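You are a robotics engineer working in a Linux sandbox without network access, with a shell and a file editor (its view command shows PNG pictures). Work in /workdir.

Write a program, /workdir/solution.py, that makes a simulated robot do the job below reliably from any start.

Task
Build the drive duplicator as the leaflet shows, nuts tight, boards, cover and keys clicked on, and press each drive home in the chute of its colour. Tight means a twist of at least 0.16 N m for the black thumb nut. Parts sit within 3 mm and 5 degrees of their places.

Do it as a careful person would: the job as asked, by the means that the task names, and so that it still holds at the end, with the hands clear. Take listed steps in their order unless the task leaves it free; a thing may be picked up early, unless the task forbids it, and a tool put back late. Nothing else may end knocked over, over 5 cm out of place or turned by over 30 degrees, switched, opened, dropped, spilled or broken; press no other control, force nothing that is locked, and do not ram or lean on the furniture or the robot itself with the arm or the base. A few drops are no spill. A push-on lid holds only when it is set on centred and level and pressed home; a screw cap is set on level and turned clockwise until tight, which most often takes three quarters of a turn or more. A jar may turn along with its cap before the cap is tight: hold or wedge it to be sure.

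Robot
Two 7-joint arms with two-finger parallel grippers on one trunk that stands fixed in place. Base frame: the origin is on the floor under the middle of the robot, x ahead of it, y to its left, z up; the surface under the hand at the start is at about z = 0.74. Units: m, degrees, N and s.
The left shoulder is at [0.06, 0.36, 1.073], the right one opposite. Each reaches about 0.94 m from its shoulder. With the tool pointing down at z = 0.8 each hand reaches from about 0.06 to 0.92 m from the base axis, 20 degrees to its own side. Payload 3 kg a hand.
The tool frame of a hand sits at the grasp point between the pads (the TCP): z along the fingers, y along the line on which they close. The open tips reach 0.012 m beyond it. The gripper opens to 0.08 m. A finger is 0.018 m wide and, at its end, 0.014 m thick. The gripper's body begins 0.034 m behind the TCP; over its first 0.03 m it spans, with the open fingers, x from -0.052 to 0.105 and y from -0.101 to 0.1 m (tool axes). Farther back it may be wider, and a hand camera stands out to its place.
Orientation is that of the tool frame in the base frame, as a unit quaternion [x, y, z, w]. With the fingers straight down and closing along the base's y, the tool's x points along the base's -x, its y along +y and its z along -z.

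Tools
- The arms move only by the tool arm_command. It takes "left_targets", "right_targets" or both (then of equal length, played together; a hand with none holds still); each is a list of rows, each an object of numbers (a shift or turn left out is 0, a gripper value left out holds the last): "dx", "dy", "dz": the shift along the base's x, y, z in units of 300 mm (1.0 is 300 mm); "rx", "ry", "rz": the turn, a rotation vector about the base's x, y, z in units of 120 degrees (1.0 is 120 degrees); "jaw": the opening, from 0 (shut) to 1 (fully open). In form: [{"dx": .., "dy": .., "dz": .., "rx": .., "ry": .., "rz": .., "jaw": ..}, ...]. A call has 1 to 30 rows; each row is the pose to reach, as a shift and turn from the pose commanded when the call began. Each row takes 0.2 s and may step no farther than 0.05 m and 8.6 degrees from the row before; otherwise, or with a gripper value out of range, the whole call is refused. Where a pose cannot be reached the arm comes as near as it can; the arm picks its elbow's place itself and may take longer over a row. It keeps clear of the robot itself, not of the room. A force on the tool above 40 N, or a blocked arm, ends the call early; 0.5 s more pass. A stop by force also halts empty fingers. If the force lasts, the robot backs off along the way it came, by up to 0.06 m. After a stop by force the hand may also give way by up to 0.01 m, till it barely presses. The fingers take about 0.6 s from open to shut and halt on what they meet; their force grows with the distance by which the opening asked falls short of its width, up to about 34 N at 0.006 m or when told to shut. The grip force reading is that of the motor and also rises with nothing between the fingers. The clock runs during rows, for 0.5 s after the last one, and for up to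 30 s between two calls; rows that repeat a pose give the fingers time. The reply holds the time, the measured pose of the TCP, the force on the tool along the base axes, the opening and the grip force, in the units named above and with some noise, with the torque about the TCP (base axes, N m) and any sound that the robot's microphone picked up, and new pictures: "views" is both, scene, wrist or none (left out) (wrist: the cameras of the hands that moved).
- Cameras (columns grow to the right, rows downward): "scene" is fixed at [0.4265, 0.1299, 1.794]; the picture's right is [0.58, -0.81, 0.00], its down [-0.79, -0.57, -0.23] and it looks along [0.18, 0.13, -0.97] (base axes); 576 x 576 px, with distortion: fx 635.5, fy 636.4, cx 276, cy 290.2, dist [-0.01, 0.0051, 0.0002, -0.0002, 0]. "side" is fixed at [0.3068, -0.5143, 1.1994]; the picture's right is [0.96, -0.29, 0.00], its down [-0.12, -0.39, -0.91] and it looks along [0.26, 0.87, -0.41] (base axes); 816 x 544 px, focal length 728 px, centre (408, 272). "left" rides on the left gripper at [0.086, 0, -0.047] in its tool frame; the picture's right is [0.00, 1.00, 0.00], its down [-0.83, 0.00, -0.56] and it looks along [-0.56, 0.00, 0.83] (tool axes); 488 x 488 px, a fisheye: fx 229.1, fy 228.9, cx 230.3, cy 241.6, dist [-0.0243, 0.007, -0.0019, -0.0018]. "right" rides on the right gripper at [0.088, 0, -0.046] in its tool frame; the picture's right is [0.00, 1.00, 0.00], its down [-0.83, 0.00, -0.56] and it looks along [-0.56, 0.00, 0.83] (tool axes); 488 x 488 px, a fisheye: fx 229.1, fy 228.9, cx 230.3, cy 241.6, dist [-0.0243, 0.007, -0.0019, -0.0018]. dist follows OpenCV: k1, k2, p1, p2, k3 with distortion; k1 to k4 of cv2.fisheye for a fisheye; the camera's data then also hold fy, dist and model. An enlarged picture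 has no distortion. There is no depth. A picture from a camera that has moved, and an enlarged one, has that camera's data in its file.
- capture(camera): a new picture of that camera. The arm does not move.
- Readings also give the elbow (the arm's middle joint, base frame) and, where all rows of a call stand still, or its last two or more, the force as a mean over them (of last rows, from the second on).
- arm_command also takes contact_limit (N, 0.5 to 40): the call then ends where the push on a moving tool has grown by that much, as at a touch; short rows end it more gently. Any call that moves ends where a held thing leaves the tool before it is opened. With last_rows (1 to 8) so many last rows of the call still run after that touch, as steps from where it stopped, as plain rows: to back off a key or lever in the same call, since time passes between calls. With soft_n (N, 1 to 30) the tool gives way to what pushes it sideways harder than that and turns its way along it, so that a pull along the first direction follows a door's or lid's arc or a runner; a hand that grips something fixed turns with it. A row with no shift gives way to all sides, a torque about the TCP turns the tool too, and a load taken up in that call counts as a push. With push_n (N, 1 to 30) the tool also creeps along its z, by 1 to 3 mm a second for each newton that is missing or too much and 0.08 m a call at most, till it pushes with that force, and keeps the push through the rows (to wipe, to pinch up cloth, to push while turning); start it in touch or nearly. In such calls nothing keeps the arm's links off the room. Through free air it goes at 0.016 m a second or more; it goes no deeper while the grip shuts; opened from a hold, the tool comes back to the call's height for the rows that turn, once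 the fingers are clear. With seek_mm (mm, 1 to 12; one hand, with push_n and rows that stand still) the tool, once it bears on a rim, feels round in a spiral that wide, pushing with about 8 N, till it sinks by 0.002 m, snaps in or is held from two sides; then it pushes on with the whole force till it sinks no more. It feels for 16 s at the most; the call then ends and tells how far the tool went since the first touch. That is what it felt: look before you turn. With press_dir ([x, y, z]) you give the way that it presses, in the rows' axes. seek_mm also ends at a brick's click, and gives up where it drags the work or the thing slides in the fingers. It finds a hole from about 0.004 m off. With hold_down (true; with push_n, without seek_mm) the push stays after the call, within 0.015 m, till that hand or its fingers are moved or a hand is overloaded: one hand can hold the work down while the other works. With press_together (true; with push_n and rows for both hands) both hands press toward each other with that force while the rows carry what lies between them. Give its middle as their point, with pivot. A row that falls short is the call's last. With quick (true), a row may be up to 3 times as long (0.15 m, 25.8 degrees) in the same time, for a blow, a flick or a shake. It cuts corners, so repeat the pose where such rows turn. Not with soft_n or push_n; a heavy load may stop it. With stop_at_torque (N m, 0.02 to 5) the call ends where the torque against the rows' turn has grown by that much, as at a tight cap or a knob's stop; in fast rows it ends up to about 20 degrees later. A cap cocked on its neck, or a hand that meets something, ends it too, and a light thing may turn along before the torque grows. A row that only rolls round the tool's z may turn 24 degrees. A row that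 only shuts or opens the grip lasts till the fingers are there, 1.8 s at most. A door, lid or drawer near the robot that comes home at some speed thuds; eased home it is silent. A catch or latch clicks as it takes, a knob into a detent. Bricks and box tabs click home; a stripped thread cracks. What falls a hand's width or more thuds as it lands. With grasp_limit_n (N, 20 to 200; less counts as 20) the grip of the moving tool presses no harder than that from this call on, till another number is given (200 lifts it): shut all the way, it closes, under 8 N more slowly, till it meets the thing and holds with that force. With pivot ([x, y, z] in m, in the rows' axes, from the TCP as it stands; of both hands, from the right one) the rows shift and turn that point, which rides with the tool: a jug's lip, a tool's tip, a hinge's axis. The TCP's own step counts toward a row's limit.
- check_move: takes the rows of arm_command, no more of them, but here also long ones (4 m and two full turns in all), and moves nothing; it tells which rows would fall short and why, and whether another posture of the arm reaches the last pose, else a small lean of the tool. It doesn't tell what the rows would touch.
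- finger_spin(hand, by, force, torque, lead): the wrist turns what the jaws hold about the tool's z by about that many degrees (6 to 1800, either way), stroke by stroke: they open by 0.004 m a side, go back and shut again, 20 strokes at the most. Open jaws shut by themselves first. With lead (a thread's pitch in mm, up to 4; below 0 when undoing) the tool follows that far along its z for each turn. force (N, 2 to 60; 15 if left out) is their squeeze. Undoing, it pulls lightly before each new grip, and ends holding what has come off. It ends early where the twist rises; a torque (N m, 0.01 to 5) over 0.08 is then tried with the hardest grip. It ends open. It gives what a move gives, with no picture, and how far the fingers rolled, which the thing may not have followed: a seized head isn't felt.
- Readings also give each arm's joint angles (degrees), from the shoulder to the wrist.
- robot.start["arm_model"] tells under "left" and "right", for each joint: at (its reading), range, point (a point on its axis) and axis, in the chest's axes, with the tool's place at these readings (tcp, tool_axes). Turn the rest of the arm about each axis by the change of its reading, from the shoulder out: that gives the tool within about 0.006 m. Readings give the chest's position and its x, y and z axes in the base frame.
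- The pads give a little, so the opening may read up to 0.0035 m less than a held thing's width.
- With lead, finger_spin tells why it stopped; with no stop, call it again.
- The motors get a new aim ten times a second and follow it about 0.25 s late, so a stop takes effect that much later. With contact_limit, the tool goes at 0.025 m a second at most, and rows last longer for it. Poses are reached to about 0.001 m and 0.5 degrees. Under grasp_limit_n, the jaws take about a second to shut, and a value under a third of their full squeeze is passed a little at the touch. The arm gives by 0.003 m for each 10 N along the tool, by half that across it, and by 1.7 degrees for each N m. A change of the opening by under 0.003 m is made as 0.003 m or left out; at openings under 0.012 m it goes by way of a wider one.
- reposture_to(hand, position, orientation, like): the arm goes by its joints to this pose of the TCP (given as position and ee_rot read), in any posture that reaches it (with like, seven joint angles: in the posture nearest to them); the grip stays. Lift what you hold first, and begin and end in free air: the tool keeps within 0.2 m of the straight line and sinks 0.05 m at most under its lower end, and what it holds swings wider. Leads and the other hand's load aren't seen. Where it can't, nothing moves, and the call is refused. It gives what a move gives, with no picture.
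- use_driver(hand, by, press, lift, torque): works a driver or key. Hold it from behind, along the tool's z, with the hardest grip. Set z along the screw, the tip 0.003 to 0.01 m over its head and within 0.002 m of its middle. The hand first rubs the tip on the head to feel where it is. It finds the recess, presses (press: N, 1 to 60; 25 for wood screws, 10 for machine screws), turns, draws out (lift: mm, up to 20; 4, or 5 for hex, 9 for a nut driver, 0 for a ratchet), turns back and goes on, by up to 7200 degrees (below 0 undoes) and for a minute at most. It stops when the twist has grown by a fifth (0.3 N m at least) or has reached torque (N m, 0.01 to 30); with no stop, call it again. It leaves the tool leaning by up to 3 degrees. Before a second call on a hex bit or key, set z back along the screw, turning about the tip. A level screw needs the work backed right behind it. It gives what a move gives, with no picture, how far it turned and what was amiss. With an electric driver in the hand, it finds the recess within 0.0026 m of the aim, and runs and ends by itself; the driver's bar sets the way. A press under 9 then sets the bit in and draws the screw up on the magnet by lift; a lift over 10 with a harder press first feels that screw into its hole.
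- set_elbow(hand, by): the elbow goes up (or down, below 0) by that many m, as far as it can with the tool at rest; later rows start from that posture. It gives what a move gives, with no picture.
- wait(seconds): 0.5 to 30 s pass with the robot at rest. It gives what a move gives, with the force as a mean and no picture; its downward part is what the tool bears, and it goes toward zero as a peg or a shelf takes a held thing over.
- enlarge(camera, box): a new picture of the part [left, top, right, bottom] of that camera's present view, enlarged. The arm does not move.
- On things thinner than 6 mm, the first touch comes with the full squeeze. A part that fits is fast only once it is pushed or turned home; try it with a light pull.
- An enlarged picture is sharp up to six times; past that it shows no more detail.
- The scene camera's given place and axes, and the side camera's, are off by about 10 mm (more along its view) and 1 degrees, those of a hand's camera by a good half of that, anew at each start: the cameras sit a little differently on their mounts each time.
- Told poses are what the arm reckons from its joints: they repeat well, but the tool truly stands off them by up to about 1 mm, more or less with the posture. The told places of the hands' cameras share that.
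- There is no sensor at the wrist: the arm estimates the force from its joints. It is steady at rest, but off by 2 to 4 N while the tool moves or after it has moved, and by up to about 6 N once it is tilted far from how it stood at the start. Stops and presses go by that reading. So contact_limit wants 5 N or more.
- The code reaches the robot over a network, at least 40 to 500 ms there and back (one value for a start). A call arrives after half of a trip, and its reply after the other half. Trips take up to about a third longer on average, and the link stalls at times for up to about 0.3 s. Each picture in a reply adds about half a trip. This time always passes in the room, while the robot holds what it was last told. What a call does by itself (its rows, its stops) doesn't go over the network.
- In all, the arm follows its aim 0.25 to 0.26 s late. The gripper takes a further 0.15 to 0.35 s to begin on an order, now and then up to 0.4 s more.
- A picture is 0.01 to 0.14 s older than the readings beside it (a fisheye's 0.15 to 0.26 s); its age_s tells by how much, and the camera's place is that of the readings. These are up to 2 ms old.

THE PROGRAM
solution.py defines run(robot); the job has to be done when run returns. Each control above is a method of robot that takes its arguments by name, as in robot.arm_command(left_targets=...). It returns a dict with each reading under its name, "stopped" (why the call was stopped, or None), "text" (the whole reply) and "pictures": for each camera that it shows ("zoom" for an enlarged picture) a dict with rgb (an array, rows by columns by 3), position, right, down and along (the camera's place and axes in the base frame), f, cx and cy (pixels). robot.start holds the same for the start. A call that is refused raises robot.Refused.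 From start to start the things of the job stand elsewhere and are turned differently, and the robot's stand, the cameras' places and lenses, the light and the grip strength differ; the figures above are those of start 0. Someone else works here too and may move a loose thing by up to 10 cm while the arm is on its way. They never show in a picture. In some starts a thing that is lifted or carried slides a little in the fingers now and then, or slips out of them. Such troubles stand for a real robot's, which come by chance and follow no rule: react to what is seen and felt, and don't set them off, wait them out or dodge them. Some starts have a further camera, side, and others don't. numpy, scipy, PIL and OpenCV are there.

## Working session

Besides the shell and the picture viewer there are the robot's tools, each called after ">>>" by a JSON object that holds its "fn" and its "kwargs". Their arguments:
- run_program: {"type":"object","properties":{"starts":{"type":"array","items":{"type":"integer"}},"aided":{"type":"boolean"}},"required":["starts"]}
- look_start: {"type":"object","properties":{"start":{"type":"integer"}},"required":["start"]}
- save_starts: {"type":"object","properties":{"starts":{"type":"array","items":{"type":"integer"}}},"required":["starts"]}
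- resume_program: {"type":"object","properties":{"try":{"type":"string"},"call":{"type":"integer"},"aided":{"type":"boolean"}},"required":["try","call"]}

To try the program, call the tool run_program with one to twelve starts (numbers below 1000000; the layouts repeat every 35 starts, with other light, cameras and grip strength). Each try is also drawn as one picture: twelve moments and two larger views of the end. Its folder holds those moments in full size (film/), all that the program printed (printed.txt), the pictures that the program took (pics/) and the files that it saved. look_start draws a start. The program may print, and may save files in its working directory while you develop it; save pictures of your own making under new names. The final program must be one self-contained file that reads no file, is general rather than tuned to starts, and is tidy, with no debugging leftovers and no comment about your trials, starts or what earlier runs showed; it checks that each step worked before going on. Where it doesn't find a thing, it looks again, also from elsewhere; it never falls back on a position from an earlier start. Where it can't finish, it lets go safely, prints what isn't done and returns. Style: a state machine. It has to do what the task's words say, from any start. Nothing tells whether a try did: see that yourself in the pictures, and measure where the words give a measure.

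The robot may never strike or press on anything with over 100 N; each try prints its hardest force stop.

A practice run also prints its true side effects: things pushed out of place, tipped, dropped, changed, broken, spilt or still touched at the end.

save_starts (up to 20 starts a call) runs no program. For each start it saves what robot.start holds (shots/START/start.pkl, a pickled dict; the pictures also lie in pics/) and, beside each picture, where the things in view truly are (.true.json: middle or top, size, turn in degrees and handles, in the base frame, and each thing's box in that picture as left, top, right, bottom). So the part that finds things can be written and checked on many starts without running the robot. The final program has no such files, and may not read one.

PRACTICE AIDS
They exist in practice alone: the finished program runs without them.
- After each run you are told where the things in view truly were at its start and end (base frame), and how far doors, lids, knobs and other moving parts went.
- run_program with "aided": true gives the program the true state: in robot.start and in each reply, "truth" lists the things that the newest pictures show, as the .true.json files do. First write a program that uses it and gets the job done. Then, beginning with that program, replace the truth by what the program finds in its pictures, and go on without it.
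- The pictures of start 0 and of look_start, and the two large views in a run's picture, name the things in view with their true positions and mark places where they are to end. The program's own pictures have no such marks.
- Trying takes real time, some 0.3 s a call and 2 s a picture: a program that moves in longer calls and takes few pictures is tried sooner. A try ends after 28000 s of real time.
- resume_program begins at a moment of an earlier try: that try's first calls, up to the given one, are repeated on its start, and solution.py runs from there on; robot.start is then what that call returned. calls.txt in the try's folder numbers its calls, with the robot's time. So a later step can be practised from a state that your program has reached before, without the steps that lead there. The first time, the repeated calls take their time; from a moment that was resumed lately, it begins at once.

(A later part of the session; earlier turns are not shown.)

```bash
cd /workdir && cat src/i_cell.py
```

```text
# ---------------------------------------------------------------- the table, and the hands' ways over it

TALLEST = 0.16
PARKS = {"left": (0.25, 0.38, 1.22), "right": (0.25, -0.48, 1.18)}
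STATIONS = {"left": ((0.45, 0.36), (0.62, 0.2), (0.78, 0.38)), "right": ((0.45, -0.05), (0.76, 0.1), (0.74, -0.16))}
CORNERS = np.array([(0.22, -0.4), (1.05, 0.7)])
SEATS = [seat for step in LEAFLET for seat in step]
HOVER = 55 * MM
NEAR_EDGE = 0.335
RELAY_COST, ASIDE_COST, MOST_RELAYS = 7, 25, 3
RACK = Solid(rectangle(-63, 63, -26, 26), -4, 27)


class Station:
    """Pictures taken from one place above the table: enlarged ones, and whole ones from a little way apart."""

    def __init__(self, hand, steps):
        hand.settle()
        self.hand, self.wholes = hand, [hand.capture()]
        below = self.wholes[0].project(self.wholes[0].T[:3, 3] - UP)
        self.zooms = [hand.enlarge(below + (x, y), 57) for x in (-100, 0, 100) for y in (-100, 0, 100)]
        start = hand.aim
        for step in steps:
            hand.move(shifted(start, step))
            hand.settle()
            self.wholes.append(hand.capture())


class Cell:
    """What is known of the table. Until it has been surveyed, the hands stay high and away from the wall."""

    def __init__(self, robot):
        readings = dict(robot.start)
        self.hands = [Hand(robot, name, readings) for name in HANDS]
        self.base, self.things, self.mishaps = None, [], []
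        self.clutter, self.wall, self.surveyed = NO_POINTS, 0.545, False

    def seated(self):
        return [thing for thing in self.things if thing.seat]

    def assembly(self, without=None):
        """The base with all that is seated on it, as one shape. Edges that are faint or can shift don't count."""
        shape, faint = Shape(), [CLAMP, NUT] + [CONNECTOR] * any(thing.kind.shape is CHUTE for thing in self.seated())
        shape.add(BASE.shape, np.eye(4))
        for thing in self.seated():
            if thing is not without:
                shape.add(thing.kind.shape, inv(self.base.T) @ thing.T, 0.4 * (thing.kind not in faint))
        return shape.done()

    def move_base(self, T):
        for thing in self.seated():
            thing.T = T @ inv(self.base.T) @ thing.T
        self.base.T = T

    def obstacles(self, without=None):
        if not self.surveyed:
            return Obstacles(NO_POINTS, TABLE + TALLEST, self.wall)
        skins = [apply(thing.T, thing.kind.shape.skin) for thing in self.things + [self.base] if thing is not without]
        return Obstacles(np.vstack(skins + [self.clutter]), TABLE, self.wall)

    def screens(self, thing):
        """The things near this one, which may hide some of it."""
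        return [(other.kind.shape, other.T, 0.5 * MM) for other in self.things
                if other is not thing and np.linalg.norm(other.T[:3, 3] - thing.T[:3, 3]) < 0.2]

    # ---- ways

    def travel(self, hand, q):
        """Takes a hand to the posture q, with the other one out of its way."""
        for other in self.hands:
            if other is not hand:
                self.park(other)
        self.follow(hand, q)

    def go_over(self, hand, T, q):
        """Takes a hand to the pose T, in a posture like q, or to as far above it as there is ample room."""
        poses = [shifted(T, rise * MM * UP) for rise in range(0, 70, 10)]
        postures, ends = hand.arm.solve(poses, q)
        obstacles = self.obstacles(hand.thing)
        rooms = [min(AMPLE_ROOM, obstacles.hand(above, hand.width, hand.load)) for above in poses]
        self.travel(hand, postures[np.argmax(np.where(ends > 2, rooms, -1))])

    def park(self, hand):
        spot = pose(PARKS[hand.name], DOWN)
        if np.linalg.norm(hand.pose[:3, 3] - spot[:3, 3]) > 0.03:
            self.follow(hand, hand.arm.solve(spot)[0][0])

    def follow(self, hand, q):
        postures = route(hand.arm, hand.posture, q, self.obstacles(hand.thing), hand.width, hand.load)
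        if not postures:
            raise Trouble(f"no clear way was found for the {hand.name} arm")
        for posture in postures:
            stopped = hand.swing(posture)
            if stopped:
                raise Trouble(f"the {hand.name} arm stopped on its way: {stopped}")

    def viewpoints(self, hand, target, distance, pitch, tilt):
        """Postures, the easiest first, in which the camera is that far from target and tilt degrees off its upright."""
        yaws = np.arange(-180, 180, 20)
        poses = [pose(target + distance * rot_z(yaw) @ rot_y(-tilt) @ UP - R @ hand.mount[:3, 3], R)
                 for yaw, R in ((yaw, tool_down(yaw, pitch)) for yaw in yaws)]
        postures, ends = hand.arm.solve(poses)
        obstacles = self.obstacles(hand.thing)
        cost = np.abs(postures[:, 4]) - np.minimum(ends, 40)
        return [postures[i] for i in np.argsort(cost) if ends[i] > 12 and abs(postures[i, 4]) < 70
                and way_room(hand.arm, [postures[i]] * 2, obstacles, OPEN, None) > 15 * MM]

    # ---- looking over the table

    def overview(self, spots, steps=()):
        """Stations above these spots (hand, place), as far as they can be reached."""
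        stations = []
        for hand, spot in spots:
            postures = self.viewpoints(hand, np.r_[spot, TABLE], 0.4, -20, 0)
            if postures:
                self.travel(hand, postures[0])
                if hand.width < 0.9 * OPEN and not hand.thing:
                    hand.move(OPEN)
                stations.append(Station(hand, [np.multiply(step, (1, hand.arm.side, 1)) for step in steps]))
        return stations

    def all_spots(self):
        return [(hand, spot) for hand in self.hands for spot in STATIONS[hand.name]]

    def orbit(self, hand):
        """Sets of pictures of the base from all round it."""
        sets, target = [], apply(self.base.T, BASE.shape.middle)
        rounds = [sorted(self.viewpoints(hand, target, 0.31, pitch, tilt), key=lambda q: q[6])
                  for pitch, tilt in ((-20, 0), (5, 25))]
        postures = [found[i] for found in rounds if found for i in {0, len(found) // 2, len(found) - 1}]
        for q in sorted(postures, key=lambda q: q[6]):
            self.travel(hand, q)
            hand.settle()
            sets.append(hand.look(apply(self.base.T, BASE.shape.corners), 15 * MM, 150))
        return sets

    def tune(self, hand, stations):
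        """Learns the mount and the colours of a hand's camera from the base, and corrects its pictures."""
        sets, own = self.orbit(hand), [station for station in stations if station.hand is hand]
        fix, T, support = calibrate(sets, [station.wholes[0] for station in own], self.base.T)
        if support < 0.5:
            raise Trouble(f"the {hand.name} camera did not make out the base")
        hand.fix, self.base.T = fix, T
        for view in sum(sets + [station.wholes + station.zooms for station in own], []):
            view.T = view.told @ fix
        plate = [colours(view, BASE, BASE.paints[0], T) for view in sum(sets, [])]
        hand.grey = hand.grey + np.median(np.vstack([tones for tones in plate if tones is not None] or [[0, 0, 0]]), 0)
        for station in own:
            for view in station.zooms:
                view.grey = hand.grey

    def missing(self):
        kinds = [seat.kind for seat in SEATS]
        for thing in self.things:
            kinds.remove(thing.kind)
        return kinds

    def gather(self, stations):
        """Seeks the kinds that are missing in these stations' pictures."""
        sets, wanted, sightings = [station.zooms for station in stations], self.missing(), []
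        for shape in dict.fromkeys(kind.shape for kind in wanted):
            sightings += search(sets, [kind for kind in dict.fromkeys(wanted) if kind.shape is shape], *CORNERS)
        self.things += choose(sightings, wanted, self.things + [self.base])

    def survey(self):
        """Finds the base, the parts, the wall and whatever else stands on the table."""
        stations = self.overview(self.all_spots(), [(0, -0.045, 0), (-0.045, 0, 0)])
        bases = choose(search([station.zooms for station in stations], [BASE], *CORNERS, 1), [BASE])
        if not bases:
            raise Trouble("the base was not found")
        self.base, self.things = bases[0], []
        for hand in self.hands[::-1]:
            self.tune(hand, stations)
        self.gather(stations)
        clouds = [stereo(station.wholes, self.things + [self.base]) for station in stations]
        racks = [apply(thing.T, RACK.skin()) for thing in self.things if thing.kind.shape is DRIVE]
        self.clutter = np.vstack([columns(clouds, self.things + [self.base])] + racks)
        edge = left_edge([view for station in stations for view in station.wholes])
        self.wall, self.surveyed = edge + 0.028 if edge else self.wall, True

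    def confirm(self, stations):
        """Finds the base anew in these stations' pictures, and forgets the loose things that have left their places."""
        sets = [station.zooms for station in stations]

        def covered(thing):
            return any(np.linalg.norm((views[0].T - thing.T)[:2, 3]) < 0.22 for views in sets)

        if covered(self.base):
            whole = Kind(BASE.name, self.assembly(), 7, BASE.paints)
            poses = [self.base.T] + [T @ place(yaw=half) for views in sets for half in HALF for T, _ in
                                     candidates(views, BASE, TABLE, self.base.T[:2, 3] - 0.13, self.base.T[:2, 3] + 0.13, 1)]
            score, T = max((appraise(sets, whole, T) for T in poses if angle_between(T, self.base.T) < 100),
                           key=lambda found: found[0])
            if score > 0.3:
                self.move_base(T)
        held = [hand.thing for hand in self.hands]
        for thing in [thing for thing in self.things if not thing.seat and thing not in held and covered(thing)]:
            score, thing.T = appraise(sets, thing.kind, thing.T)
            if score < 0.35:
                self.things.remove(thing)

    def refresh(self, spot):
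        """Looks again round this spot, and over the whole table if something is missing."""
        spot = np.clip(spot, (0.42, -0.2), (0.8, self.wall - 0.2))
        hand = self.hands[0 if spot[1] > 0.1 else 1]
        for spots in ([(hand, spot), (hand, spot - (0.09, 0.06 * hand.arm.side))], self.all_spots()):
            stations = self.overview(spots)
            self.confirm(stations)
            self.gather(stations)
            if not self.missing():
                break

    # ---- choosing a grip

    def approaches(self, thing, T, rise, picking=False, grips=None, turns=None):
        """Each hand's ways to a thing, were it at the pose T."""
        obstacles = self.obstacles(thing)
        if picking:
            obstacles = Obstacles(np.vstack([obstacles.points, apply(T, thing.kind.shape.skin)]), TABLE, self.wall)
        places = [T @ place(yaw=turn) for turn in turns or thing.kind.turns]
        return [Approach(hand, grips or thing.kind.grips, places, obstacles, rise, picking, self.mishaps)
                for hand in self.hands]

    def free_places(self, thing):
        """For each of a few spots with room for this thing and the fingers, the poses in which it could lie there.

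        Low parts go where both hands reach. A drive goes near the robot, as far from all else as can be."""
        radius = np.linalg.norm(thing.kind.shape.corners[:, :2], axis=1).max()
        grid = np.stack(np.meshgrid(np.arange(NEAR_EDGE + radius, 0.78, 0.02), np.arange(-0.4, self.wall - 0.12, 0.02)),
                        -1).reshape(-1, 2)
        room = cKDTree(self.obstacles(thing).points[:, :2]).query(grid)[0] - radius
        near, enough = ((0.35, -0.1), 0.11) if thing.kind.shape is DRIVE else ((0.5, 0.12), 0.045)
        order = np.argsort(np.linalg.norm(grid - near, axis=1) - 8 * np.minimum(room, enough))
        spots = []
        for i in order[room[order] > 5 * MM]:
            if len(spots) < 6 and all(np.linalg.norm(grid[i] - spot) > 0.07 for spot in spots):
                spots.append(grid[i])
        yaws = {1: range(0, 360, 45), 2: range(0, 180, 30)}.get(len(thing.kind.turns), [0])
        return [[pose((*spot, TABLE), rot_z(yaw)) for yaw in yaws] for spot in spots]

    def relay(self, thing, picks, puts, bar):
        """The first of two moves, together cheaper than bar, that take a thing to its seat by way of a free spot."""
        best = None
        if not cheapest(thing, picks, picks, bar) or not cheapest(thing, puts, puts, bar):
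            return None
        for places in self.free_places(thing):
            for T in places:
                second = cheapest(thing, self.approaches(thing, T, HOVER, True), puts, bar - RELAY_COST)
                first = second and cheapest(thing, picks, self.approaches(thing, T, 20 * MM),
                                            bar - RELAY_COST - second.cost)
                if first:
                    best, bar = first, RELAY_COST + first.cost + second.cost
            if best:
                best.cost = bar
                break
        return best

    def seatings(self, thing, seat):
        """Each hand's ways to set a thing into a seat. A nut is turned with the hand upright, from a fixed start."""
        puts = self.approaches(thing, shifted(self.base.T @ seat.T, seat.rest * UP), seat.entry - seat.rest + 10 * MM,
                               turns=HALF if seat.kind is NUT else None)
        for put in puts:
            put.costs[[grip.askew and seat.kind.shape is not DRIVE for grip in put.grips]] = np.inf
            put.costs[1:] += np.inf if seat.kind is NUT else 0
        return puts

    def fitting(self, seats):
        """The best next move toward filling one of these seats: its cost, its plan, and the seat if it ends there."""
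        best, pairs = (np.inf, None, None), []
        for seat in seats:
            for thing in self.things:
                if thing.kind is seat.kind and not thing.seat:
                    pairs.append((thing, self.approaches(thing, thing.T, HOVER, True), self.seatings(thing, seat)))
                    plan = cheapest(*pairs[-1], best[0])
                    best = (plan.cost, plan, seat) if plan else best
        for thing, picks, puts in pairs:
            plan = best[0] > RELAY_COST + 2 and thing.relays < MOST_RELAYS and self.relay(thing, picks, puts, best[0])
            best = (plan.cost, plan, None) if plan else best
        return best

    def aside(self, thing):
        """The plan that takes a thing to a free spot, or None."""
        picks = self.approaches(thing, thing.T, HOVER, True)
        for places in self.free_places(thing):
            plan = cheapest(thing, picks, [Approach(hand, thing.kind.grips, places, self.obstacles(thing), 20 * MM,
                                                    False, []) for hand in self.hands])
            if plan:
                return plan
        return None

    def plan(self, seats):
        """The next move and the seat in which it ends, if any. Drives that block the way are set aside first."""
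        cost, plan, seat = self.fitting(seats)
        drives = [thing for thing in self.things
                  if thing.kind.shape is DRIVE and not thing.seat and thing.relays < MOST_RELAYS]
        if cost > ASIDE_COST and seats[0].kind.shape is not DRIVE:
            for blockers in [[drive] for drive in drives] + [drives] * (len(drives) > 1):
                trial = copy.copy(self)
                trial.things = [thing for thing in self.things if thing not in blockers]
                if trial.fitting(seats)[0] < cost - ASIDE_COST:
                    plans = [found for found in map(self.aside, blockers) if found]
                    if plans:
                        return min(plans, key=lambda found: found.cost), None
        return plan, seat
```

```bash
cd /workdir && cat src/j_job.py
```

```text
# ---------------------------------------------------------------- the job, state by state

PUSHES = (28.0, 35.0)
ON_TABLE = (6, 6, 1.0, 0.2, 0.2, 6)
MOST_SETBACKS = 7
SWING, RUN_DOWN, TIGHT = 66, 32, 0.17


def measure(views, shape, T, screens, reach):
    """The pose of a shape that stands on the table within reach mm of T, and its share of edges found."""
    yaws = np.arange(-(reach // 3), reach // 3 + 1) * 1.5
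    poses = [grounded(shape, T) @ place(yaw=yaw) for yaw in yaws]
    poses = sweep(views, shape, poses, lattice(np.eye(3)[:2], reach, 0.8), screens, 2)
    return best_fit(views, shape, poses, (6, 6, 1.5, 2, 2, 6) if shape is DRIVE else ON_TABLE, screens=screens)


def along_sight(view, shape, T, wanted, normal=None):
    """The pose T, shifted along the line of sight to where it is nearest to the pose wanted (in the direction normal).

    One camera tells a small part's distance only roughly. If T is far from wanted, it stays as it is."""
    middle = apply(T, shape.middle)
    sight, miss = unit(middle - view.T[:3, 3]), apply(wanted, shape.middle) - middle
    normal, leeway = (sight, 1.5 * MM) if normal is None else (normal, 5 * MM)
    shift = sight * (miss @ normal) / (sight @ normal)
    return shifted(T, shift) if np.linalg.norm(shift) < 5 * MM and np.linalg.norm(miss - shift) < leeway else T


def measure_askew(hand, views):
    """Finds how far a part that was gripped askew has lined up with the pads. Gives its share of edges found."""
    shape, grip, tool = hand.thing.kind.shape, hand.grip, views[0].tool
    holds = [hand.hold] + [inv(blend(grip.first, grip.T, share)) for share in np.linspace(0, 1, 13)]
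    poses = sweep(views, shape, [tool @ hold for hold in holds], lattice(tool[:3, :2].T, 4, 0.8))
    T, support = best_fit(views, shape, poses, (2, 2, 2, 2, 2, 2))
    hand.hold = inv(tool) @ T
    return support


def measure_hold(hand, views, screens=()):
    """Finds how the part sits in the fingers: as before, unless it has slid. Gives its share of edges found."""
    shape, tool = hand.thing.kind.shape, views[0].tool
    pads, own = tool @ place(z=7), place(z=-7) @ hand.hold
    sights = [(view, shape, lambda x, _: pads @ twist(x) @ own) for view in views]
    across, upright = tool[:3, :2].T, [tool[:3, 0], UP]
    fine = np.linspace(-3, 3, 1 + 2 * math.ceil(np.linalg.norm(own[:3, 3]) / 0.02))

    def fits(x, tilts, shifts, spread):
        poses = sweep(views, shape, [pads @ twist(x) @ pose(R=rot_y(tilt)) @ own for tilt in tilts], shifts, screens)
        return [adjust(sights, untwist(inv(pads) @ T @ inv(own)), spread, (1.2, 0.8, 0.5, 0.4), screens) for T in poses]

    def best(found):
        return max(found, key=lambda fitted: fitted[1] - np.abs(fitted[0]) @ (0.01, 0.03, 0.015, 0.01, 0.005, 0.01))

    x, support = best(fits(np.zeros(6), fine, lattice(across, 2.5, 0.5), (2, 1, 0.25, 1, 2, 2)))
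    if support < 0.75 or abs(x[0]) > 2 or shape is DRIVE:
        loose = (2, 1, 5, 2, 10, 3)
        found = [(x, support + 0.03)] + fits(np.zeros(6), range(-24, 25, 3), lattice(upright, 7, 0.7), loose)
        for _ in range(2):
            found += fits(best(found)[0], fine, lattice(upright, 3, 0.5), loose)
        x, support = best(found)
    hand.hold = inv(tool) @ along_sight(views[0], shape, pads @ twist(x) @ own, pads @ own)
    return support


class Job:
    """The state machine. Each state is a method that gives the next one; a Trouble leads to recover."""

    def __init__(self, robot):
        self.cell = Cell(robot)
        self.plan, self.seat, self.hand, self.thing = None, None, None, None
        self.setbacks, self.trouble, self.attempts = 0, None, 0

    def run(self):
        state = self.survey
        while state:
            try:
                state = state()
            except Trouble as trouble:
                self.setbacks += 1
                self.trouble = trouble if self.setbacks <= MOST_SETBACKS + 1 else self.trouble
                state = self.recover if self.setbacks <= MOST_SETBACKS + 3 else self.let_go
        if self.open_seats():
            print("Stopped:", self.trouble)
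            print("Not done:", ", ".join(seat.name for step in self.open_seats() for seat in step))

    # ---- helpers

    def open_seats(self):
        filled = [thing.seat for thing in self.cell.seated()]
        return [step for step in ([seat for seat in step if seat not in filled] for step in LEAFLET) if step]

    def home(self):
        """The pose that the part has when it is right home."""
        seat = self.cell.base.T @ self.seat.T
        return min((seat @ place(yaw=turn) for turn in self.seat.kind.turns),
                   key=lambda T: angle_between(T, self.plan.goal))

    def height(self):
        """How far the part in the hand is above the place to which it should slide freely."""
        return (self.hand.pose @ self.hand.hold - self.home())[2, 3] - self.seat.rest

    def release(self, gap):
        hand = self.hand
        hand.move(max(hand.width, hand.grip.width) + gap, rest=1)
        hand.thing = None
        hand.move(hand.aim @ place(z=-4), step=4 * MM)
        hand.lift(HOVER)

    def look_at_load(self):
        hand = self.hand
        hand.settle()
        if hand.width < hand.grip.width - 2.5 * MM:
            raise Trouble(f"the {self.thing.kind.name} has slipped out of the fingers")
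        return hand.look(apply(hand.pose @ hand.hold, self.thing.kind.shape.corners), 10 * MM)

    def look_at_base(self, assembly):
        near = apply(self.cell.base.T, assembly.point)
        return self.hand.look(near[np.linalg.norm((near - self.home()[:3, 3])[:, :2], axis=1) < 0.11], 5 * MM)

    def find_base(self, views, assembly, screens):
        """Corrects the base's pose from these pictures. Gives its share of edges found."""
        for reach, enough in ((4, 0.6), (15, 0.48)):
            T, support = measure(views, assembly, self.cell.base.T, screens, reach)
            if support > enough:
                self.cell.move_base(T)
                self.hand.levels.append(T[2, 3])
                break
        return support

    # ---- states

    def survey(self):
        self.cell.survey()
        return self.choose

    def choose(self):
        """Picks the next move from the leaflet's first open step."""
        self.hand, self.thing, self.attempts = None, None, 0
        if not self.open_seats() or self.setbacks > MOST_SETBACKS:
            return self.finish
        seats = self.open_seats()[0]
        self.plan, self.seat = self.cell.plan(seats)
        if not self.plan:
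            raise Trouble(f"no way was found to fit the {seats[0].name}")
        self.hand, self.thing = self.plan.hand, self.plan.thing
        return self.sight

    def sight(self):
        """Looks at the part from just above it."""
        plan, hand, thing = self.plan, self.hand, self.thing
        shape, screens = thing.kind.shape, self.cell.screens(thing)
        self.cell.go_over(hand, shifted(plan.start @ plan.grip.first, HOVER * UP), plan.first)
        hand.move(plan.grip.opening, rest=1)
        views = hand.look(apply(thing.T, shape.corners), 12 * MM)
        T, support = measure(views, shape, thing.T, screens, 12)
        self.report("sight", T, support, likeness(views, thing.kind, T))
        if shape is DRIVE:
            turned, other = measure(views, shape, T @ place(yaw=180), screens, 6)
            if other > max(0.5, support + 0.04):
                thing.T = turned
                return self.choose
        if support < 0.5:
            raise Trouble(f"the {thing.kind.name} is not where it was")
        if shape is not DRIVE:
            T = along_sight(views[0], shape, T, shifted(T, (np.median(hand.levels) - T[2, 3]) * UP), UP)
        if thing.kind.round:
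            T = pose(T[:3, 3], thing.T[:3, :3])
        self.report("level", T)
        plan.start, thing.T = T @ inv(thing.T) @ plan.start, T
        return self.pick

    def pick(self):
        hand, thing, grip = self.hand, self.thing, self.plan.grip
        goal = self.plan.start @ grip.first
        if hand.descend(goal) and hand.pose[2, 3] > goal[2, 3] + 1.5 * MM:
            raise Trouble(f"the fingers met something on their way down to the {thing.kind.name}")
        hand.move(0, rest=1)
        if not max(0.5 * MM, grip.width - 4 * MM) < hand.width < grip.widest + 2 * MM:
            raise Trouble(f"the fingers did not get hold of the {thing.kind.name}")
        hand.thing, hand.grip, hand.hold = thing, grip, inv(grip.T)
        if hand.lift(HOVER):
            raise Trouble(f"the {thing.kind.name} did not come up")
        if grip.askew:
            own = measure_askew(hand, self.look_at_load())
            self.report("gauge", hand.pose @ hand.hold, own, untwist(hand.hold @ hand.grip.T))
        return self.carry

    def carry(self):
        plan = self.plan
        self.cell.go_over(self.hand, shifted(plan.goal @ inv(self.hand.hold), plan.rise * UP), plan.last)
        return self.align if self.seat else self.set_down

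    def set_down(self):
        """Puts the part on a free spot, from where it can be gripped anew."""
        hand, goal = self.hand, self.plan.goal
        own = measure_hold(hand, self.look_at_load())
        self.report("down", hand.pose @ hand.hold, own, untwist(hand.hold @ hand.grip.T))
        hand.descend(shifted(goal @ inv(hand.hold), -2 * MM * UP))
        self.thing.T, self.thing.relays = goal, self.thing.relays + 1
        self.release(10 * MM)
        return self.choose

    def align(self):
        """Brings the part over its seat, seeing both in the same pictures."""
        hand, shape, assembly = self.hand, self.thing.kind.shape, self.cell.assembly()
        for _ in range(4):
            views = self.look_at_load() + self.look_at_base(assembly)
            own = measure_hold(hand, views, [(assembly, self.cell.base.T, 0)])
            held = views[0].tool @ hand.hold
            support = self.find_base(views, assembly, [(shape, held, MM)])
            self.report("align", held, own, support, untwist(hand.hold @ hand.grip.T))
            if own < 0.4:
                raise Trouble(f"the {self.thing.kind.name} does not sit right in the fingers")
            if support < 0.48:
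                raise Trouble("the base is not where it was")
            over = shifted(self.home(), (self.seat.entry + 5 * MM) * UP)
            if hand.descend(over @ inv(hand.hold)):
                hand.lift(8 * MM)
            elif np.linalg.norm((over - held)[:3, 3] * (1, 1, 0.05)) < 2 * MM and angle_between(over, held) < 2:
                break
        return self.insert

    def insert(self):
        """Lowers the part into its seat. If it comes to bear too high, it is aligned anew, then felt into place."""
        hand, seat = self.hand, self.seat
        hand.clicks, self.attempts = 0, self.attempts + 1
        hand.descend(shifted(self.home() @ inv(hand.hold), (seat.rest - 2 * MM) * UP))
        hand.settle()
        self.report("touch", hand.pose @ hand.hold, self.height() / MM)
        leeway = 8 * MM if seat.kind.shape is DRIVE else 2.5 * MM
        if self.height() > leeway and seat.kind.shape is not DRIVE and self.attempts > (seat.kind is COVER):
            hand.feel()
            self.report("seek", hand.pose @ hand.hold, self.height() / MM)
        if self.height() < leeway:
            return self.tighten if seat.kind is NUT else self.seat_part
        hand.lift(max(5 * MM, seat.entry - seat.rest + 8 * MM - self.height()))
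        if self.attempts > 2:
            raise Trouble(f"the {seat.name} did not go into its place")
        return self.align

    def seat_part(self):
        """Clicks the part on if the fingers hold it near its middle, and lets go."""
        hand, kind = self.hand, self.thing.kind
        if kind.presses and kind.shape is not DRIVE and abs(hand.grip.T[0, 3]) < 0.04:
            hand.push(PUSHES[0])
            self.report("push", hand.pose @ hand.hold, self.height() / MM)
        self.thing.T = self.home()
        self.release(RELEASE + MM)
        return self.press if kind.presses and not hand.clicks else self.inspect

    def press(self):
        """Presses on the part's middle with the fingertips until it clicks."""
        thing = self.thing
        ways = self.cell.approaches(thing, shifted(thing.T, self.seat.rest * UP), 20 * MM, grips=thing.kind.presses)
        plan = cheapest(thing, ways, ways)
        if not plan:
            raise Trouble(f"no way was found to press the {self.seat.name} home")
        hand, goal = plan.hand, plan.goal @ plan.grip.T
        self.cell.go_over(hand, shifted(goal, 20 * MM * UP), plan.last)
        self.hand, hand.clicks = hand, 0
        hand.move(plan.grip.width, rest=1)
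        for force in PUSHES:
            if not hand.clicks:
                hand.descend(shifted(goal, -8 * MM * UP))
                hand.settle()
                self.report("tips", thing.T, (hand.pose - goal)[2, 3] / MM)
                hand.push(force)
                self.report("press", thing.T, (hand.pose - goal)[2, 3] / MM)
                hand.move(shifted(goal, 8 * MM * UP))
        hand.lift(HOVER)
        hand.move(OPEN / 2)
        if not hand.clicks:
            raise Trouble(f"the {self.seat.name} did not click home")
        return self.inspect

    def tighten(self):
        """Runs the nut down in strokes that keep the fingers off the chutes, the last ones short, until it is tight.

        On a tight nut the fingers slip from rib to rib, so only some strokes end at the full twist."""
        hand, seat = self.hand, self.seat
        end, loose = shifted(hand.aim @ place(yaw=SWING / 2), -5 * MM * UP), hand.grip.width + 5 * MM
        hand.move(shifted(end, 5 * MM * UP), loose, turn=10)
        hand.thing, self.thing.T, twists, lag = None, self.home(), [], 0
        for _ in range(RUN_DOWN):
            hand.twist(end, SWING, loose)
        while len(twists) < 4 or np.sum(np.array(twists) > TIGHT) < 2:
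            if len(twists) > 20:
                self.setbacks = MOST_SETBACKS
                raise Trouble(f"the {seat.name} did not come tight")
            twists.append(hand.twist(end @ place(yaw=-lag), 36, loose))
            lag = (lag + 7.5 * (twists[-1] < TIGHT)) % 22.5
            self.spin(2112 + 36 * len(twists), 36, 0, twists[-1], 0, end)
        hand.move(end @ place(yaw=-SWING / 2), turn=17)
        hand.lift(HOVER)
        return self.inspect

    def inspect(self):
        """Sees whether the part sits in its place, if need be from other sides too."""
        cell, thing, hand = self.cell, self.thing, self.hand
        shape, rest = thing.kind.shape, cell.assembly()
        for attempt in range(3):
            hand.settle()
            views = hand.look(apply(thing.T, shape.corners), 12 * MM) + self.look_at_base(rest)
            self.find_base(views, rest, [(shape, thing.T, MM)])
            T, support = fit(views, shape, self.home(), (3, 3, 3, 2, 2, 3), screens=[(rest, cell.base.T, 0)])
            self.report("inspect", T, support, untwist(inv(self.home()) @ T))
            if support > 0.5 and alike(thing.kind, T, self.home(), 2.8 * MM, 4.5):
                thing.T, thing.seat, self.setbacks = self.home(), self.seat, 0
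                return self.choose
            postures = cell.viewpoints(hand, apply(thing.T, shape.high * UP), 0.2, -15, 0)
            if postures and attempt < 2:
                cell.travel(hand, postures[attempt * len(postures) // 2])
        raise Trouble(f"the {self.seat.name} does not sit in its place")

    def recover(self):
        """Gets the hands clear, looks at the table anew, and puts down what is held."""
        cell = self.cell
        if not cell.surveyed:
            return self.survey
        if self.hand:
            cell.mishaps.append(self.hand.pose)
        for hand in cell.hands:
            hand.settle()
            hand.aim = hand.pose
            if hand.thing and hand.width < hand.grip.width - 2.5 * MM:
                hand.thing = None
            if hand.pose[2, 3] < TABLE + 0.25:
                if not hand.thing and hand.jaw < hand.width - MM:
                    hand.move(hand.width + 6 * MM, rest=1)
                hand.lift(HOVER)
        cell.refresh((self.hand.pose if self.hand else cell.base.T)[:2, 3])
        return self.put_aside if self.hand and self.hand.thing else self.choose

    def put_aside(self):
        hand, thing = self.hand, self.thing
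        for places in self.cell.free_places(thing):
            way = Approach(hand, [hand.grip], places, self.cell.obstacles(thing), 20 * MM, False, [])
            self.plan, self.seat = cheapest(thing, [way], [way]), None
            if self.plan:
                return self.carry
        raise Trouble(f"no room was found to put the {thing.kind.name} down")

    def let_go(self):
        """The last resort: sets down what is held right where the hand is, and draws the hands up."""
        for hand in self.cell.hands:
            with contextlib.suppress(Trouble):
                if hand.thing:
                    hand.lift(TABLE - (hand.pose @ hand.hold)[2, 3], contact_limit=TOUCH)
                hand.move(hand.width + 8 * MM, rest=1)
                hand.lift(max(0, TABLE + 0.25 - hand.pose[2, 3]))

    def finish(self):
        for hand in self.cell.hands:
            self.cell.park(hand)

    def report(self, *what):
        pass

    def spin(self, *what):
        pass


def run(robot):
    Job(robot).run()
```

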